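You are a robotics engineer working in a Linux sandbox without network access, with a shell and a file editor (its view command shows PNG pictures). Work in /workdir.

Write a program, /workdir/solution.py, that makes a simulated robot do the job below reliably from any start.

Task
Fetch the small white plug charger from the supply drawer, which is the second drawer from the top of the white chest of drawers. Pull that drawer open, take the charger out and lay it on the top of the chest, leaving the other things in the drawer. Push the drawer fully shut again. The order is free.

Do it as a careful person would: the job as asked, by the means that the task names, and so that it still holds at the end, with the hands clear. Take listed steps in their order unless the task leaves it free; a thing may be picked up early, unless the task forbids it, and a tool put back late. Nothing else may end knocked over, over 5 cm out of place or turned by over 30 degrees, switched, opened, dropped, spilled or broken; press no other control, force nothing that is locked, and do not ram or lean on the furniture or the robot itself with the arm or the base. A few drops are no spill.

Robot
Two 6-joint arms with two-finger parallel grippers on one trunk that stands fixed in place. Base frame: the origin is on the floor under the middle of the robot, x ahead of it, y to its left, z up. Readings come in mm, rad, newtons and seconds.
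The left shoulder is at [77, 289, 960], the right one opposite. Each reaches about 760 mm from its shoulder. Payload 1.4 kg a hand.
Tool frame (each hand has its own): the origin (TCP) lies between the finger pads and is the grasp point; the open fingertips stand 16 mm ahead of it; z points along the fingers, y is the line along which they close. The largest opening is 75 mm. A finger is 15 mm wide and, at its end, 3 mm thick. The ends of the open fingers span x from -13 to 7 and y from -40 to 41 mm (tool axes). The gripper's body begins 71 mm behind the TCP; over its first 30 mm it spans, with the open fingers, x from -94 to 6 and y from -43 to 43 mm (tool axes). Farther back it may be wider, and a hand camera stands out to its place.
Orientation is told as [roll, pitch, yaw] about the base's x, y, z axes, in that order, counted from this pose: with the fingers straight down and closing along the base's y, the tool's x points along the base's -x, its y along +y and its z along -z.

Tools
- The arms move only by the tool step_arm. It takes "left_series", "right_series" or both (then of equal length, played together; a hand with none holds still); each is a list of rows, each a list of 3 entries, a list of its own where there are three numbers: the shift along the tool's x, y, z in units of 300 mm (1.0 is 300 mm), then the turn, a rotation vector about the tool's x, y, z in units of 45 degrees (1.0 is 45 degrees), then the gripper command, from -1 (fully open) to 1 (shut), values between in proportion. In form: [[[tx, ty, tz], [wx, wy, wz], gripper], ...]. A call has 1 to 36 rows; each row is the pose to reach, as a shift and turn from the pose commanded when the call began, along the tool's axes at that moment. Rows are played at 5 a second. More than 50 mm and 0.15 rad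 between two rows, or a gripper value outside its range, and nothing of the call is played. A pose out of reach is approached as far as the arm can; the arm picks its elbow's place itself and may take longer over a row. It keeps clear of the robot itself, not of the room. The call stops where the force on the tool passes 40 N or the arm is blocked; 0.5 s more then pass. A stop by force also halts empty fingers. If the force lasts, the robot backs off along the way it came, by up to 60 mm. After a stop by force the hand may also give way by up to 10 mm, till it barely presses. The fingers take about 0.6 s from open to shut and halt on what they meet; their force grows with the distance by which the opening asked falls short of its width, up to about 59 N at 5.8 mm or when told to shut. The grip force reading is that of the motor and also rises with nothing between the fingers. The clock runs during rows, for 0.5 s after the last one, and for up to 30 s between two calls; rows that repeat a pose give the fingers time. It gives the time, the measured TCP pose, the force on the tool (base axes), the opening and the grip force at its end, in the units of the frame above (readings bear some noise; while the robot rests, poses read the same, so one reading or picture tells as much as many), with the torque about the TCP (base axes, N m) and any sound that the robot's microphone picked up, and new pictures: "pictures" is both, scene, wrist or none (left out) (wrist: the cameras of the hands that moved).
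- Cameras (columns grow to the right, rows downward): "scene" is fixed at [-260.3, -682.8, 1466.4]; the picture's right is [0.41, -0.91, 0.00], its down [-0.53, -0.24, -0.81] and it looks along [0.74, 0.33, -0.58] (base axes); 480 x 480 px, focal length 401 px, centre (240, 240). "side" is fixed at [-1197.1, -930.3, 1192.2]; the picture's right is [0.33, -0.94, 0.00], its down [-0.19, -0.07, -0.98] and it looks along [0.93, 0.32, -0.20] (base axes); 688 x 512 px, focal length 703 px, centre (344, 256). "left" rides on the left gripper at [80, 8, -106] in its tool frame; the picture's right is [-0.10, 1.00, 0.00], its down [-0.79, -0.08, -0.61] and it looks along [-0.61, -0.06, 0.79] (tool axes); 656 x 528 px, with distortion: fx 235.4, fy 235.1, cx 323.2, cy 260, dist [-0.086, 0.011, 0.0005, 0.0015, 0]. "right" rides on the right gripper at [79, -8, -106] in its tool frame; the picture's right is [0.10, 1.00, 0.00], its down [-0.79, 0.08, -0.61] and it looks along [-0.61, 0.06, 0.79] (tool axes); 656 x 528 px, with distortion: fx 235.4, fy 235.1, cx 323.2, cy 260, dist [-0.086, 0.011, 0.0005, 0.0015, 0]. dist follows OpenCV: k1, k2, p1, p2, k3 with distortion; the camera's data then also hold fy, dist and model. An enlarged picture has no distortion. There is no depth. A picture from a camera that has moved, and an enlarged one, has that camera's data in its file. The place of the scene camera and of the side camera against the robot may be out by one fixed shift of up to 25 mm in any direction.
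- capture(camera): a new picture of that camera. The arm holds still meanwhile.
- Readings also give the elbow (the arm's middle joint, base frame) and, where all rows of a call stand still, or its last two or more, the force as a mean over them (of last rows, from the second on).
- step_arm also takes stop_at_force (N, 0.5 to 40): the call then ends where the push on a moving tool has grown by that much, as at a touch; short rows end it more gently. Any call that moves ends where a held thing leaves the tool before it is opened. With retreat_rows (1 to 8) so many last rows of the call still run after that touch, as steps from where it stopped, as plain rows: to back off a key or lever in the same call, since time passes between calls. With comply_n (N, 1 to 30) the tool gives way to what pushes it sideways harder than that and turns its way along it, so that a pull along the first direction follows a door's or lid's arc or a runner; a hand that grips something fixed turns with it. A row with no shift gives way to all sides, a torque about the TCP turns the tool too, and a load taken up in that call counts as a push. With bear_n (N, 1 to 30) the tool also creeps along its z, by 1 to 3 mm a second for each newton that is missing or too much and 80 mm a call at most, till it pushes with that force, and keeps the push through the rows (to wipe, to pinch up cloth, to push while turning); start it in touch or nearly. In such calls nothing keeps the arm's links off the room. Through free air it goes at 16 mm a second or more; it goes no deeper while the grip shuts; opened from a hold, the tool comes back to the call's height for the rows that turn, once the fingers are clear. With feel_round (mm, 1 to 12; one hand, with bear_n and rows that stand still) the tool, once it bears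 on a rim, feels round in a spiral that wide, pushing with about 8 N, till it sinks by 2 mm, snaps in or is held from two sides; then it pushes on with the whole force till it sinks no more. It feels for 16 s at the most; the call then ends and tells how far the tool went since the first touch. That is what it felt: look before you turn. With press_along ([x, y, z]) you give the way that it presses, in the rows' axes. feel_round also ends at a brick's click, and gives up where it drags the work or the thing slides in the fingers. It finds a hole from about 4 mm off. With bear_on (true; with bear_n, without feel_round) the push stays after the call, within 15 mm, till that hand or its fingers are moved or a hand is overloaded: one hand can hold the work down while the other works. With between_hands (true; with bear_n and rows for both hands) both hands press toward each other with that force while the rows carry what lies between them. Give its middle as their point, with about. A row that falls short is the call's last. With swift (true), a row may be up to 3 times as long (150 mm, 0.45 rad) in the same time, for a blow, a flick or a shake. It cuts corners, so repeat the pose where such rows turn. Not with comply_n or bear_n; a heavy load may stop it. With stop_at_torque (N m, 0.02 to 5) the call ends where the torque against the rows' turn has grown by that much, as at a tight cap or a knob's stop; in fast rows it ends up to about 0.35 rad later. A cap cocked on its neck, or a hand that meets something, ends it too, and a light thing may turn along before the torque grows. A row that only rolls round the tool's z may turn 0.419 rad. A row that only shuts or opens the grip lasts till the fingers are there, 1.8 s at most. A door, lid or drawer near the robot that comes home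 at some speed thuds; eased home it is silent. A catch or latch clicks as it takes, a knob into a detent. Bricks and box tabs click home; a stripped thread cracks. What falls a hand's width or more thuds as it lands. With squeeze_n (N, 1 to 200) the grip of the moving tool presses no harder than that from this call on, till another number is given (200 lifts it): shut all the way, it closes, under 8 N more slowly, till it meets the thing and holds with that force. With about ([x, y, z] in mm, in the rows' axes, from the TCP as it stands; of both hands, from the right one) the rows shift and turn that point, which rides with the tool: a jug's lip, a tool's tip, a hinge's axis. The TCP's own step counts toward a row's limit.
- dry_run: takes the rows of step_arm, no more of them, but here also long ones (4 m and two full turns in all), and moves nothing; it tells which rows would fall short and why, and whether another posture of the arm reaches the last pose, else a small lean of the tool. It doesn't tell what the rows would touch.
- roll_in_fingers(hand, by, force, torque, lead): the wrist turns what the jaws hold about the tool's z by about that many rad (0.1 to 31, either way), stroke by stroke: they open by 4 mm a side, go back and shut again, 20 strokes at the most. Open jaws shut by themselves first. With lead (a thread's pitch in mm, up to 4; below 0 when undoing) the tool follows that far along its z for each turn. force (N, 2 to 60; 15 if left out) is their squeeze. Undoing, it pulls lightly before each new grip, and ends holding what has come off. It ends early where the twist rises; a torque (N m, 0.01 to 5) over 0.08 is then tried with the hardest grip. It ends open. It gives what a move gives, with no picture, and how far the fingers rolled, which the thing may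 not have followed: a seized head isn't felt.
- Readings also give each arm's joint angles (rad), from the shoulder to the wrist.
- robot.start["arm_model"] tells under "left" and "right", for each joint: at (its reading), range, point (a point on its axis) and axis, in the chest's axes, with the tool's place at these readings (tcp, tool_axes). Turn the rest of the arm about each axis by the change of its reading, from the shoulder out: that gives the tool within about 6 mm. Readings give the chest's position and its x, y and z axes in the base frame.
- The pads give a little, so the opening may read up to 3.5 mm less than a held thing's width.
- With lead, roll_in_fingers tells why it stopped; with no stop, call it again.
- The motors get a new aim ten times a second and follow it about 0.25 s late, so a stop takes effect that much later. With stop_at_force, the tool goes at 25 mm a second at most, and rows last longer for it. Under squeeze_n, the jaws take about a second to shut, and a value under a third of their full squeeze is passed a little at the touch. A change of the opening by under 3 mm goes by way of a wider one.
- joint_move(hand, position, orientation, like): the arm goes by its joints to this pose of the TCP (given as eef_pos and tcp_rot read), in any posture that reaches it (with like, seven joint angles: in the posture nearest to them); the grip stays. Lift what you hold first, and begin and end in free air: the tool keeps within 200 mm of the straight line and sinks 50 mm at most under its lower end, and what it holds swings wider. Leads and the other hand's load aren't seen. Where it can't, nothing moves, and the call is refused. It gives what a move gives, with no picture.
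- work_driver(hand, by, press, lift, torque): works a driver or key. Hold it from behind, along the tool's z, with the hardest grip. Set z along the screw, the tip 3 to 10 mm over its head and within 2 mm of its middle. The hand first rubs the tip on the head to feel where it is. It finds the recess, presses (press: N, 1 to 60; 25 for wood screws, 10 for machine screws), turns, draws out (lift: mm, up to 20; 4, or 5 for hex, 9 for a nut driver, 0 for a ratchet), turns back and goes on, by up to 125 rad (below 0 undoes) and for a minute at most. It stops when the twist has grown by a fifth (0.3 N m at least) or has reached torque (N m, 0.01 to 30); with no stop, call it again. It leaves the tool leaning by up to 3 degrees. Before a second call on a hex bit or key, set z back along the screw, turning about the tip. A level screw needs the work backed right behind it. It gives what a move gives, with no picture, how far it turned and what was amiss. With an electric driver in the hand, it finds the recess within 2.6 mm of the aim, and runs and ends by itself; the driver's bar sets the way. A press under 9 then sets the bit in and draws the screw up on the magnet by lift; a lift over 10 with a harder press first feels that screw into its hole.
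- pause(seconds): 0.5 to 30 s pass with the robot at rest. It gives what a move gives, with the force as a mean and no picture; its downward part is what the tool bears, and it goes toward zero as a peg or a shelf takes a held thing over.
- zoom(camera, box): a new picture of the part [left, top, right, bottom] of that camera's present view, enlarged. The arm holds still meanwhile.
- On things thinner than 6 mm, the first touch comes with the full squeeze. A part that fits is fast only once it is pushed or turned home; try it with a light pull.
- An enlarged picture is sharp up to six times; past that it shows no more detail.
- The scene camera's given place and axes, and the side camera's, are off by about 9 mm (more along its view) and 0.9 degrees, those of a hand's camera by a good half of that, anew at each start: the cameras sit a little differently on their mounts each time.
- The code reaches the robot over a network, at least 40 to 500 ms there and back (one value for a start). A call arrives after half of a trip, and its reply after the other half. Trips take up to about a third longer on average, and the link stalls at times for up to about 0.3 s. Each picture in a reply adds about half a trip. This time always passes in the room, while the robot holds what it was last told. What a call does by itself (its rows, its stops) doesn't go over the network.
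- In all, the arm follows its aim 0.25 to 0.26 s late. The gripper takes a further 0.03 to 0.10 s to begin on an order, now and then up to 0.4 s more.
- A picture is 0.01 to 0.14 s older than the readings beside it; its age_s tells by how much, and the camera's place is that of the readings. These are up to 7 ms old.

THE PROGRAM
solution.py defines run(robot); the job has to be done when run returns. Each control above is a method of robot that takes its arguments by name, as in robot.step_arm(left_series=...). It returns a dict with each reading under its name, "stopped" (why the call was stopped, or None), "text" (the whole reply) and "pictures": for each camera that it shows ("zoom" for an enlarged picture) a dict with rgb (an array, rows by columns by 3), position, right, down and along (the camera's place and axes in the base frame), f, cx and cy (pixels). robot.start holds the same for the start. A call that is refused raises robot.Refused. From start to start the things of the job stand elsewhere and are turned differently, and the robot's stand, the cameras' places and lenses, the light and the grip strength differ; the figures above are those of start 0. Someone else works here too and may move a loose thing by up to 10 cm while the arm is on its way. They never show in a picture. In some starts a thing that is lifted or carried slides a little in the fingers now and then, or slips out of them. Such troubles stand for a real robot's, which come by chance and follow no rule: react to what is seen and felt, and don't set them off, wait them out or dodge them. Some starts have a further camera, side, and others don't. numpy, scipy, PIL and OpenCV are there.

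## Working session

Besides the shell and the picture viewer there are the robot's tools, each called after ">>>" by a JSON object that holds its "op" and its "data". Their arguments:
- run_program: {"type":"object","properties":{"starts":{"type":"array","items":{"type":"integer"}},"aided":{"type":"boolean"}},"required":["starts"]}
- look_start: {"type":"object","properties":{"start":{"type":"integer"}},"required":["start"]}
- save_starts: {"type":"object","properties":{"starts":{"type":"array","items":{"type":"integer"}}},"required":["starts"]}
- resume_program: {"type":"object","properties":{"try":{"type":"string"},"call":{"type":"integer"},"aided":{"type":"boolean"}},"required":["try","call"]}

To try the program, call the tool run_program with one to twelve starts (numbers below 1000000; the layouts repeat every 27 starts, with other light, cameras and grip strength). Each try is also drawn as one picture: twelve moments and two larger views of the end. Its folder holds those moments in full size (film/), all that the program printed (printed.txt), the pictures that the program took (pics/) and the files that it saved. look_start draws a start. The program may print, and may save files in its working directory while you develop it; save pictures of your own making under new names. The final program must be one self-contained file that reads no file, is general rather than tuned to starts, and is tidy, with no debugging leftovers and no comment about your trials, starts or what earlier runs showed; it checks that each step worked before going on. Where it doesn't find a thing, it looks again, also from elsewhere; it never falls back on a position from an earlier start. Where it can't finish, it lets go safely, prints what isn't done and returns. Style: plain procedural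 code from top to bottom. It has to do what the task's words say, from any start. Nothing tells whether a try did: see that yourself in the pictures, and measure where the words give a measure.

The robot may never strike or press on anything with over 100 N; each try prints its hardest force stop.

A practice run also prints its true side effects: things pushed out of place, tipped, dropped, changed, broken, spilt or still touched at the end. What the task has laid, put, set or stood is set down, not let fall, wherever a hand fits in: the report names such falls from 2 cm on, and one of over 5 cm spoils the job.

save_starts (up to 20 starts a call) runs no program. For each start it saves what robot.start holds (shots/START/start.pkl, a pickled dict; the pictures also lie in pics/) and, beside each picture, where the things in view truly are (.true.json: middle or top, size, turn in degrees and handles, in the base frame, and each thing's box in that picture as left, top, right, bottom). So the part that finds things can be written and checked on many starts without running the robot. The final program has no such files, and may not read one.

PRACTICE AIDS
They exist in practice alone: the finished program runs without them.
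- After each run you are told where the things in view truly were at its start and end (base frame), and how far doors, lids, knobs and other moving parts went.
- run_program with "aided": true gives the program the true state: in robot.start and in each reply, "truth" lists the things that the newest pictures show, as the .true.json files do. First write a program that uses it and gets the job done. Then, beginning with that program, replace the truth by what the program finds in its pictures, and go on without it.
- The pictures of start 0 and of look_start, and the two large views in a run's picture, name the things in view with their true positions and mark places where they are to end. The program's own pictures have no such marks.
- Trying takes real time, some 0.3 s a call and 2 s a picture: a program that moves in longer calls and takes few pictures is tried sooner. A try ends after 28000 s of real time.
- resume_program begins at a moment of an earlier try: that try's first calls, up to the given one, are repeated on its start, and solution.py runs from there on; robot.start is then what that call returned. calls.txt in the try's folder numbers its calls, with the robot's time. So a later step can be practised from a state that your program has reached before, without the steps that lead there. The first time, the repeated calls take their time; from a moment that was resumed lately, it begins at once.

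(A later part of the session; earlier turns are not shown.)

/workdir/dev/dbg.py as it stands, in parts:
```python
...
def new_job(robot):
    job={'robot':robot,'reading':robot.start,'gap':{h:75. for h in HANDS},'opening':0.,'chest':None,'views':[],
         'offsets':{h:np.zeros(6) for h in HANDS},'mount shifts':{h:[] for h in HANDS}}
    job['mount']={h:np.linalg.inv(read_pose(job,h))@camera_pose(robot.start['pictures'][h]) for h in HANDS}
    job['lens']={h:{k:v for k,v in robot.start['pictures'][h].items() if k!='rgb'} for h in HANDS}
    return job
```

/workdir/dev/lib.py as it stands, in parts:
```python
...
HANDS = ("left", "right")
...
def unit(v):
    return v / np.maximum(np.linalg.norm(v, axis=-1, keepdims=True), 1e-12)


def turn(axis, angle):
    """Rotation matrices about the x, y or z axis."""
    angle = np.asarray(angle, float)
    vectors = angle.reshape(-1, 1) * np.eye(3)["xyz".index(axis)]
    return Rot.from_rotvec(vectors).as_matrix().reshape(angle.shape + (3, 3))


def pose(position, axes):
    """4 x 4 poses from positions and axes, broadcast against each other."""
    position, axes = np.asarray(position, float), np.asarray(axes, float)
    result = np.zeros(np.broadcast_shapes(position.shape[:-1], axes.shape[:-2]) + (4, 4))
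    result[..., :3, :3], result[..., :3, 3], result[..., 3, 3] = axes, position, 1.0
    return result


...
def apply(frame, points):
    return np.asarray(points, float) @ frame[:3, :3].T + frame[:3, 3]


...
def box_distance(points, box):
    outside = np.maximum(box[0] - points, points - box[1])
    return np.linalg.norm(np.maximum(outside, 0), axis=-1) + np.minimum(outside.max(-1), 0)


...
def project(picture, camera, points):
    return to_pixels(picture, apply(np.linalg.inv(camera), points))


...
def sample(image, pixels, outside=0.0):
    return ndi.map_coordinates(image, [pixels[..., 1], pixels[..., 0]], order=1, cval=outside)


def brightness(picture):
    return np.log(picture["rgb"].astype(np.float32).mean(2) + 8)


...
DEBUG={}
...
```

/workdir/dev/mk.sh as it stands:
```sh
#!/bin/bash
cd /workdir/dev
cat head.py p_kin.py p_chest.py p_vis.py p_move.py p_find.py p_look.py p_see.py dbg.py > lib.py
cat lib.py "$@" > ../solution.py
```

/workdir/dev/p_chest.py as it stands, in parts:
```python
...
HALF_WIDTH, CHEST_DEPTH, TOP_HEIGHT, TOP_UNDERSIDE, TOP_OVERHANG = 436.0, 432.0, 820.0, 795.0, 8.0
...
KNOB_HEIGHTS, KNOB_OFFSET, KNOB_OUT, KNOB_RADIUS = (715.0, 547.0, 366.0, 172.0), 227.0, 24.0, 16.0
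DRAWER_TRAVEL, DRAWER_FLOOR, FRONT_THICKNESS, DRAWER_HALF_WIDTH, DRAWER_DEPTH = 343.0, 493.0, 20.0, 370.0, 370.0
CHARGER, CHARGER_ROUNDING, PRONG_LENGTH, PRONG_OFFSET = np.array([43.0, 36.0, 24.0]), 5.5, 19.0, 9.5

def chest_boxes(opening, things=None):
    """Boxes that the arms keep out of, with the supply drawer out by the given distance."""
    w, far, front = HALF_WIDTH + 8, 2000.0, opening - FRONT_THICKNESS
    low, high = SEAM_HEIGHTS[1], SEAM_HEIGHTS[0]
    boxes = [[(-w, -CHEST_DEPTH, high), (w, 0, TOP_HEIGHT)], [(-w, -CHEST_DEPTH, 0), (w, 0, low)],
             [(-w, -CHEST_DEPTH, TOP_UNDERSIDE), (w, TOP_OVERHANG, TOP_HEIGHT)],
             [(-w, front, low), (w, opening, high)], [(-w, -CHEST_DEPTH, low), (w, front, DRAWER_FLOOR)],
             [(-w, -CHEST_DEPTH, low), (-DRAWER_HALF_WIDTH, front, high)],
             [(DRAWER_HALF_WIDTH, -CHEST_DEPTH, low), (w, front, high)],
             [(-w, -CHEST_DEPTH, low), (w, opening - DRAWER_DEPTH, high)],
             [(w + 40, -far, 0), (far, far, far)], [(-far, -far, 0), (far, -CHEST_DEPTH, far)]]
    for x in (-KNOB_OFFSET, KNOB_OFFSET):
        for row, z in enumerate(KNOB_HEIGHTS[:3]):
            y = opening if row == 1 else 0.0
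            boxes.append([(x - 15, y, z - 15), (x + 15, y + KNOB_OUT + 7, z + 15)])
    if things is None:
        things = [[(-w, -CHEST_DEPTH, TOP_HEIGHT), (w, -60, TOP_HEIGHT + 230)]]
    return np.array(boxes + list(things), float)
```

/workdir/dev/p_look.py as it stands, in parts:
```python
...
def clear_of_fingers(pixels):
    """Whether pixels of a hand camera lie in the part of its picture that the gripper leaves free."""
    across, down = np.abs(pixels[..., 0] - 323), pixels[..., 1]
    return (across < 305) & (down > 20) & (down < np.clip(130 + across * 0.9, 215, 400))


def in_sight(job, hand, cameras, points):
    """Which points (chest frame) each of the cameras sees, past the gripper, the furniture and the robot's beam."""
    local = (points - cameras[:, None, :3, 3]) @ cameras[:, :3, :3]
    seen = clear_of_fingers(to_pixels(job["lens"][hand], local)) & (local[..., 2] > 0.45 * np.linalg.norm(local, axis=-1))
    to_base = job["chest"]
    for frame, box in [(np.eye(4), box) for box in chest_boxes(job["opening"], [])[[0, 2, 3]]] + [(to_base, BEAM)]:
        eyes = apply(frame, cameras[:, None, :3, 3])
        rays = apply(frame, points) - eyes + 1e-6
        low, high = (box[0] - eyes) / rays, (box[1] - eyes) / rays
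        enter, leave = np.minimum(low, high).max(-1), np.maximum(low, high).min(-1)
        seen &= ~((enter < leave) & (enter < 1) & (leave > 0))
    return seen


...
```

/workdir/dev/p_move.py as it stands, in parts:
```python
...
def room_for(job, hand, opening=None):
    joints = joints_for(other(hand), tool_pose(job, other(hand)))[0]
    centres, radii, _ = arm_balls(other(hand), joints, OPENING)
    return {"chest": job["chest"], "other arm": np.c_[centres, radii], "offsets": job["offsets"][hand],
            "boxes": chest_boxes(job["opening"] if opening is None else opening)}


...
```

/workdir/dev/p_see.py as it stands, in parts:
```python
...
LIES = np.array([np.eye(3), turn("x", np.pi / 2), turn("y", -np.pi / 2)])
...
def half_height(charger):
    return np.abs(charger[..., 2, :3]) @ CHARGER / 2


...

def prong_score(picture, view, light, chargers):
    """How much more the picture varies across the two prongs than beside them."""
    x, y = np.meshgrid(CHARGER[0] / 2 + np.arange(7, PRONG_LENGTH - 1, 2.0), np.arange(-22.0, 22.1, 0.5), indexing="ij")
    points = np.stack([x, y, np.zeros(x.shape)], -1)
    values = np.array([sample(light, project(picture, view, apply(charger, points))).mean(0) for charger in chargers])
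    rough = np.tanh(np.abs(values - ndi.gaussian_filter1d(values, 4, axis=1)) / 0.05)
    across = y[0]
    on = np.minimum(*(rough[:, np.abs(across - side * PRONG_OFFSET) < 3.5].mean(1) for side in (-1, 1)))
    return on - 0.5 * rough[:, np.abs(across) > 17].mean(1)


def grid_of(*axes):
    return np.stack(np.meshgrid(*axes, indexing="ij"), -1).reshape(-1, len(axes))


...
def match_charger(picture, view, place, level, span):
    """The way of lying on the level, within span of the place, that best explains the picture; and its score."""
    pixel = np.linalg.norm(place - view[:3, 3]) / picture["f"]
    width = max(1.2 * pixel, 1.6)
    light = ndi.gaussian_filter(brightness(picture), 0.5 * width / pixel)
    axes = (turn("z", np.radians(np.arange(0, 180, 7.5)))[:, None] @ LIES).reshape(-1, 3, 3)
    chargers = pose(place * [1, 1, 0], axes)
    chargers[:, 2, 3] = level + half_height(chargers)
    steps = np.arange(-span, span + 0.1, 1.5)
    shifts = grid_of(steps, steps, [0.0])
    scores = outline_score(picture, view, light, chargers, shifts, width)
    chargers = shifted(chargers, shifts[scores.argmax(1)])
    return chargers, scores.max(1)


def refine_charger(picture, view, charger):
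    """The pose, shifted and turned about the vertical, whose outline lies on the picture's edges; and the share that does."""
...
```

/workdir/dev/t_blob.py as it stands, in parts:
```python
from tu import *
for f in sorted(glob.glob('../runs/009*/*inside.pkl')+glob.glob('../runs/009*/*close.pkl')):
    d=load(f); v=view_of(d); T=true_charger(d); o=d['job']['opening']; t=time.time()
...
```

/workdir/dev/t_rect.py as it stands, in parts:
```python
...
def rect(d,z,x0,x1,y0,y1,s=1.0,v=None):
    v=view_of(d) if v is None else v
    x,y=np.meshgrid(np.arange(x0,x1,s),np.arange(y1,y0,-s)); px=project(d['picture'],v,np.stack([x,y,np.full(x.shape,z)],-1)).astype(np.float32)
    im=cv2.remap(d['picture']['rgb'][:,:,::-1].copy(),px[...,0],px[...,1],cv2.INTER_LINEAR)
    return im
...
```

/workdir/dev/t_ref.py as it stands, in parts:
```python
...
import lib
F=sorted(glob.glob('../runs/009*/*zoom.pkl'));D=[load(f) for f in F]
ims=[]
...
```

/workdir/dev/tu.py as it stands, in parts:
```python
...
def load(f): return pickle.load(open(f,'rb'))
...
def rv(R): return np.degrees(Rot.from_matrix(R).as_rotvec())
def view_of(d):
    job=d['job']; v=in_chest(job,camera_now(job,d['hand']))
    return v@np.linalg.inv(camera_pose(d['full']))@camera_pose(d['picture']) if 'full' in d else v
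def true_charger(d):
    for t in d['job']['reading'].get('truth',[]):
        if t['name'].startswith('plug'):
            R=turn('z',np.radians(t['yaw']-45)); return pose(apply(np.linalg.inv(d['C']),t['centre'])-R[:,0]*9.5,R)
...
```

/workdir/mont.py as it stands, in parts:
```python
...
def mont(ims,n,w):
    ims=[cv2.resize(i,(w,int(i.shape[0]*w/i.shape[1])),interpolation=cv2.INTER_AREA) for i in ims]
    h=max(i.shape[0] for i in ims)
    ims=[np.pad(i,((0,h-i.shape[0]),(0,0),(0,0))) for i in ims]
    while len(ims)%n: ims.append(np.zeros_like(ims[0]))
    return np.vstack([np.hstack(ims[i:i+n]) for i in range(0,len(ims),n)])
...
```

View /workdir/dev/m.png

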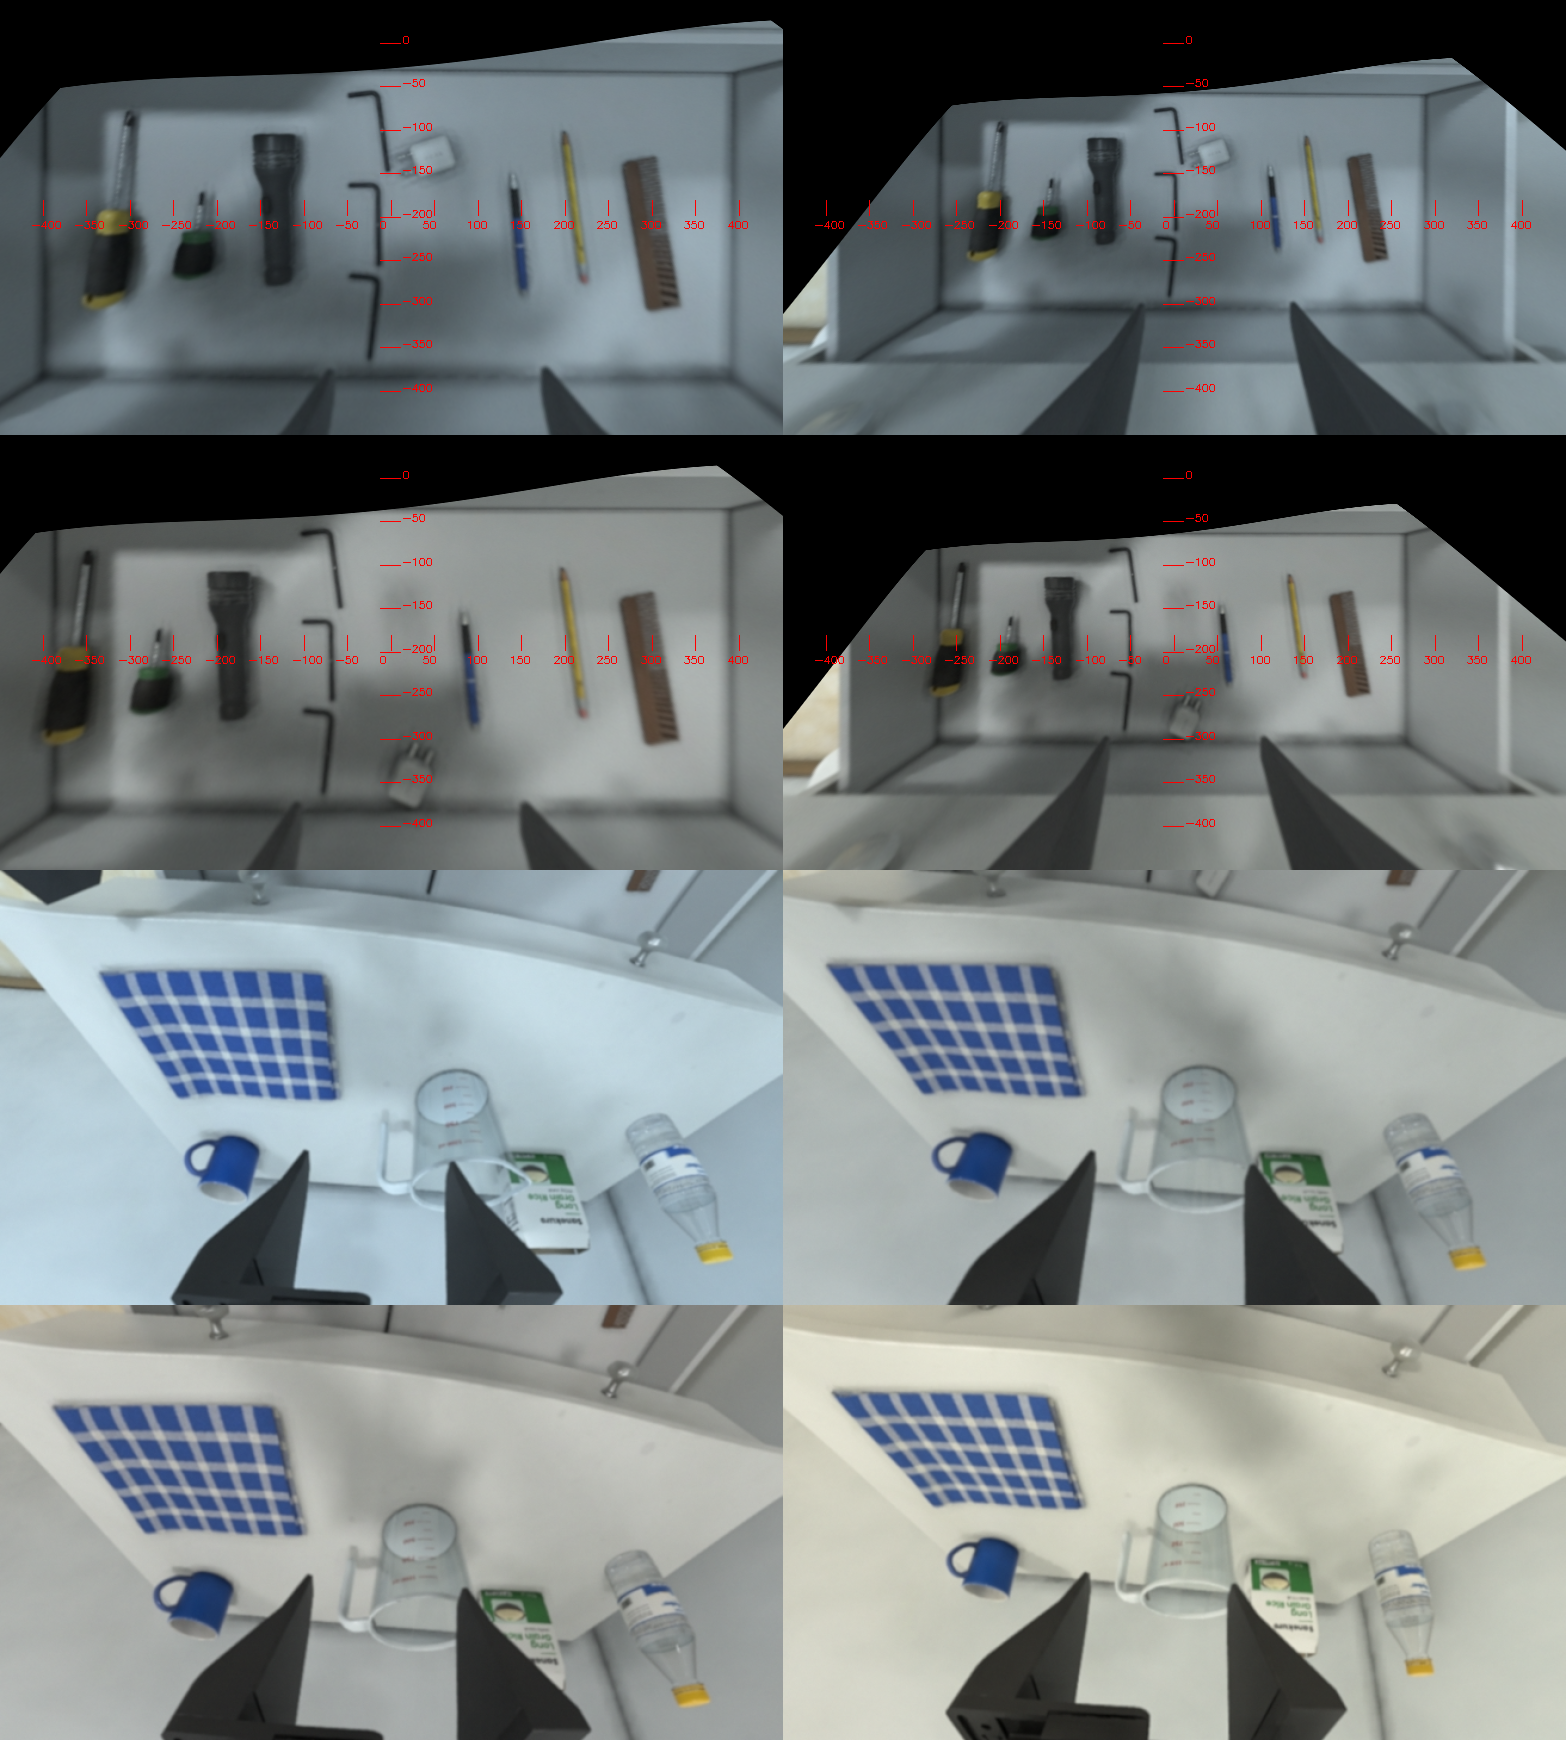

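```bash
cd /workdir/dev; python - <<'E'
import re
s=open('p_chest.py').read()
s=s.replace("343.0, 493.0, 20.0, 370.0, 370.0","343.0, 493.0, 35.0, 390.0, 378.0")
s=s.replace("def chest_boxes(opening, things=None):","UNSEEN_TOP = [[(-HALF_WIDTH, -CHEST_DEPTH, TOP_HEIGHT), (HALF_WIDTH, -60, TOP_HEIGHT + 230)]]\n\n\ndef chest_boxes(opening, things):")
s=s.replace("""    if things is None:
        things = [[(-w, -CHEST_DEPTH, TOP_HEIGHT), (w, -60, TOP_HEIGHT + 230)]]
""","").replace("9.5\n\n\nUNSEEN","9.5\nUNSEEN")
open('p_chest.py','w').write(s)
s=open('p_move.py').read()
s=s.replace('''chest_boxes(job["opening"] if opening is None else opening)}''','''chest_boxes(job["opening"] if opening is None else opening, job["on top"])}''')
open('p_move.py','w').write(s)
s=open('dbg.py').read()
s=s.replace("'chest':None,'views':[],\n         'offsets':{h:np.zeros(6) for h in HANDS},'mount shifts':{h:[] for h in HANDS}}\n    job['mount']","'chest':None,'views':[],'on top':UNSEEN_TOP,\n         'offsets':{h:np.zeros(6) for h in HANDS},'mount shifts':{h:[] for h in HANDS}}\n    job['mount']")
open('dbg.py','w').write(s)
s=open('p_see.py').read()
a=s.index('def prong_score'); b=s.index('def grid_of')
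s=s[:a]+'''def prong_score(picture, view, charger):
    """How plainly two thin streaks show where the prongs should be."""
    across = unit(np.cross(charger[:3, 0], charger[:3, 3] - view[:3, 3]))
    steps, light, scores = np.arange(-9.0, 9.1, 0.5), brightness(picture), []
    for side in (-1, 1):
        prong = apply(charger, grid_of(CHARGER[0] / 2 + np.arange(7, PRONG_LENGTH - 1, 2.0), [side * PRONG_OFFSET], [0.0]))
        profile = sample(light, project(picture, view, prong[:, None] + steps[:, None] * across)).mean(0)
        scores.append(np.tanh(np.abs(profile - ndi.gaussian_filter1d(profile, 4)) / 0.05)[np.abs(steps) < 3.5].mean())
    return min(scores)


'''+s[b:]
s=s.replace('''"""The way of lying on the level, within span of the place, that best explains the picture; and its score."""''','''"""For each way of lying on the level, the pose within span of the place that fits best; and the scores."""''')
s+='''

def recognise_charger(picture, view, place, level):
    """The charger's pose if an enlarged picture shows its outline and its prongs near the place, else None."""
    chargers, scores = match_charger(picture, view, place, level, 15)
    best, best_score = None, 0.0
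    for lie in range(len(LIES)):
        for index in np.argsort(-scores[lie::len(LIES)])[:3]:
            charger, share = refine_charger(picture, view, chargers[lie::len(LIES)][index])
            ends = [charger, pose(charger[:3, 3], turn("z", np.pi) @ charger[:3, :3])]
            prongs = [prong_score(picture, view, end) for end in ends]
            score = share + 0.6 * min(max(prongs), 0.5) - 0.04 * lie
            if score > best_score:
                best, best_score = ends[np.argmax(prongs)], score
    DEBUG.update(charger_score=best_score)
    return best if best_score > 0.9 else None


def level_picture(picture, view, area, level, step):
    """The picture laid on a level area (x and y from, x and y to): grid points, log colours, and which are in view."""
    x, y = np.meshgrid(np.arange(area[0], area[2], step), np.arange(area[1], area[3], step), indexing="ij")
    grid = np.stack([x, y, np.full(x.shape, level)], -1)
    pixels = project(picture, view, grid)
    colours = np.stack([sample(np.log(picture["rgb"][..., k] + 8.0), pixels, 8.0) for k in range(3)], -1)
    return grid, colours, clear_of_fingers(pixels)


def neighbours(picture, view, charger):
    """Balls (x, y, z, radius) that stand for the dark or coloured things lying round the charger."""
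    x, y, level = charger[0, 3], charger[1, 3], charger[2, 3] - half_height(charger)
    grid, colours, seen = level_picture(picture, view, (x - 130, y - 130, x + 130, y + 130), level + 6, 2.0)
    dark = (ndi.grey_closing(colours, (31, 31, 1)) - colours).max(-1) > 0.5
    own = apply(np.linalg.inv(charger), grid) - [PRONG_LENGTH / 2, 0, 0]
    dark &= seen & (box_distance(own, np.array([[-1], [1]]) * (CHARGER + [PRONG_LENGTH, 0, 0]) / 2) > 5)
    radius = np.minimum(2 * ndi.distance_transform_edt(dark) - 0.5, 20)
    core = dark & (radius > ndi.maximum_filter(radius, 3) - 1) & (np.indices(dark.shape).sum(0) % 2 == 0)
    return np.c_[grid[core][:, :2], level + radius[core], radius[core]]


def things_on_top(picture, view):
    """Boxes over the chest's top, strip by strip from the foremost thing or unseen patch to the back."""
    grid, _, seen = level_picture(picture, view, (-HALF_WIDTH, -300, HALF_WIDTH, -14), TOP_HEIGHT, 4.0)
    colours = np.log(picture["rgb"] + 8.0)
    edges = np.max([ndi.gaussian_gradient_magnitude(colours[..., k], 1.2) for k in range(3)], 0) > 0.016
    labels = ndi.label(ndi.binary_dilation(edges, iterations=2))[0]
    edges &= (np.bincount(labels.ravel()) > 250)[labels]
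    taken = (sample(edges.astype(float), project(picture, view, grid)) > 0.3) | ~seen
    taken[:, 0] = True
    boxes = []
    for strip in np.array_split(np.arange(len(grid)), 24):
        front = min(grid[strip][taken[strip]][:, 1].max() + 15, -25)
        boxes.append([(grid[strip[0], 0, 0] - 15, -CHEST_DEPTH, TOP_HEIGHT), (grid[strip[-1], 0, 0] + 15, front, TOP_HEIGHT + 230)])
    return boxes
'''
open('p_see.py','w').write(s)
s=open('p_look.py').read()
s=s.replace('chest_boxes(job["opening"], [])[[0, 2, 3]]','chest_boxes(job["opening"], [])[[0, 2, 3]]')
open('p_look.py','w').write(s)
E
./mk.sh e6.py; cat > t_top.py <<'E'
from tu import *
from t_rect import rect
ims=[]
for f in sorted(glob.glob('../runs/009*/*top.pkl'))[:6]:
    d=load(f); v=view_of(d); B=things_on_top(d['picture'],v)
    im=rect(d,820,-450,450,-320,30,1.75)
    for (x0,_,_),(x1,y1,_) in B: cv2.line(im,(int((x0+450)/1.75),int((30-y1)/1.75)),(int((x1+450)/1.75),int((30-y1)/1.75)),(0,0,255),1)
    ims.append(im)
for f in sorted(glob.glob('../runs/009*/*zoom.pkl')):
    d=load(f); v=view_of(d); T=true_charger(d); t=time.time(); c=recognise_charger(d['picture'],v,T[:3,3]+[5,-5,0],DRAWER_FLOOR); s=DEBUG['charger_score']; t=time.time()-t
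    neg=[]
    for sh in ([55,0,0],[-55,0,0],[0,55,0],[0,-55,0]):
        recognise_charger(d['picture'],v,T[:3,3]+sh,DRAWER_FLOOR); neg.append(round(float(DEBUG['charger_score']),2))
    print(f[12:-9],(c-T)[:3,3],rv((np.linalg.inv(T)@c)[:3,:3]),round(s,2),neg,round(t,1))
row=[]
for f in sorted(glob.glob('../runs/009*/*close.pkl')):
    d=load(f); v=view_of(d); z=load(f.replace(f[-12:],f'{int(f[-12:-10])+1}_zoom.pkl')); T=recognise_charger(z['picture'],view_of(z),true_charger(d)[:3,3],DRAWER_FLOOR)
    N=neighbours(d['picture'],v,T); x,y=T[:2,3]
    im=rect(d,499,x-128,x+128,y-100,y+100,1.0)[:200,:256].copy()
    for a,b,_,r in N: cv2.circle(im,(int(a-x+128),int(y+100-b)),int(r),(0,0,255),1)
    row.append(im)
ims+=[np.hstack(row[i:i+2]) for i in (0,2,4,6)]
cv2.imwrite('m.png',mont(ims,3,514))
E
python t_top.py
```

```text
start1/15 [ 2.5  4.1 -5.2] [0.  0.  0.5] 1.27 [0.29, 0.35, 0.24, 0.24] 0.4
start1/17 [ 3.6  2.2 -1.2] [0.  0.  0.2] 1.25 [0.49, 0.6, 0.57, 0.37] 0.4
start10/12 [0.3 1.8 0. ] [0.  0.  0.6] 1.3 [0.21, 0.61, 0.33, 0.24] 0.4
start10/14 [-0.6  2.7  1.6] [0.  0.  0.8] 1.3 [0.39, 0.74, 0.53, 0.42] 0.4
start3/12 [ 4.1  4.1 -0.9] [ 0.   0.  -0.2] 1.27 [0.14, 0.68, 0.36, 0.36] 0.4
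start3/14 [4.8 4.  0.1] [ 0.   0.  -0.6] 1.3 [0.55, 0.71, 0.61, 0.5] 0.3
start4/15 [-6.7  3.4 -2.7] [0.  0.  1.3] 1.18 [0.31, 0.56, 0.38, 0.5] 0.4
start4/17 [-0.4  3.6 -0.4] [0.  0.  0.6] 1.3 [0.44, 0.66, 0.53, 0.45] 0.4
start5/12 [ 2.4  4.9 -6.8] [ 0.   0.  -0.5] 1.2 [0.26, 0.52, 0.53, 0.46] 0.4
start5/14 [ 0.5  4.7 -0. ] [ 0.   0.  -0.5] 1.3 [0.58, 0.74, 0.76, 0.49] 0.4
start6/12 [1.3 3.5 5.4] [0.  0.  0.1] 1.25 [0.36, 0.59, 0.22, 0.27] 0.4
start6/14 [ 3.3 -0.1  1.2] [0.  0.  0.5] 1.12 [0.49, 0.6, 0.31, 0.34] 0.4
start7/12 [ 2.7  2.2 -0.9] [0.  0.  0.1] 1.25 [0.54, 0.58, 0.48, 0.52] 0.4
start7/14 [5.2 1.3 2.5] [ 0.   0.  -0.5] 1.27 [0.58, 0.56, 0.53, 0.73] 0.4
start8/15 [-3.4  3.3 -1.6] [ 0.   0.  -0.3] 1.25 [0.28, 0.5, 0.38, 0.25] 0.3
start8/17 [2.1 3.8 0.6] [ 0.   0.  -0.4] 1.25 [0.23, 0.77, 0.49, 0.41] 0.4
```

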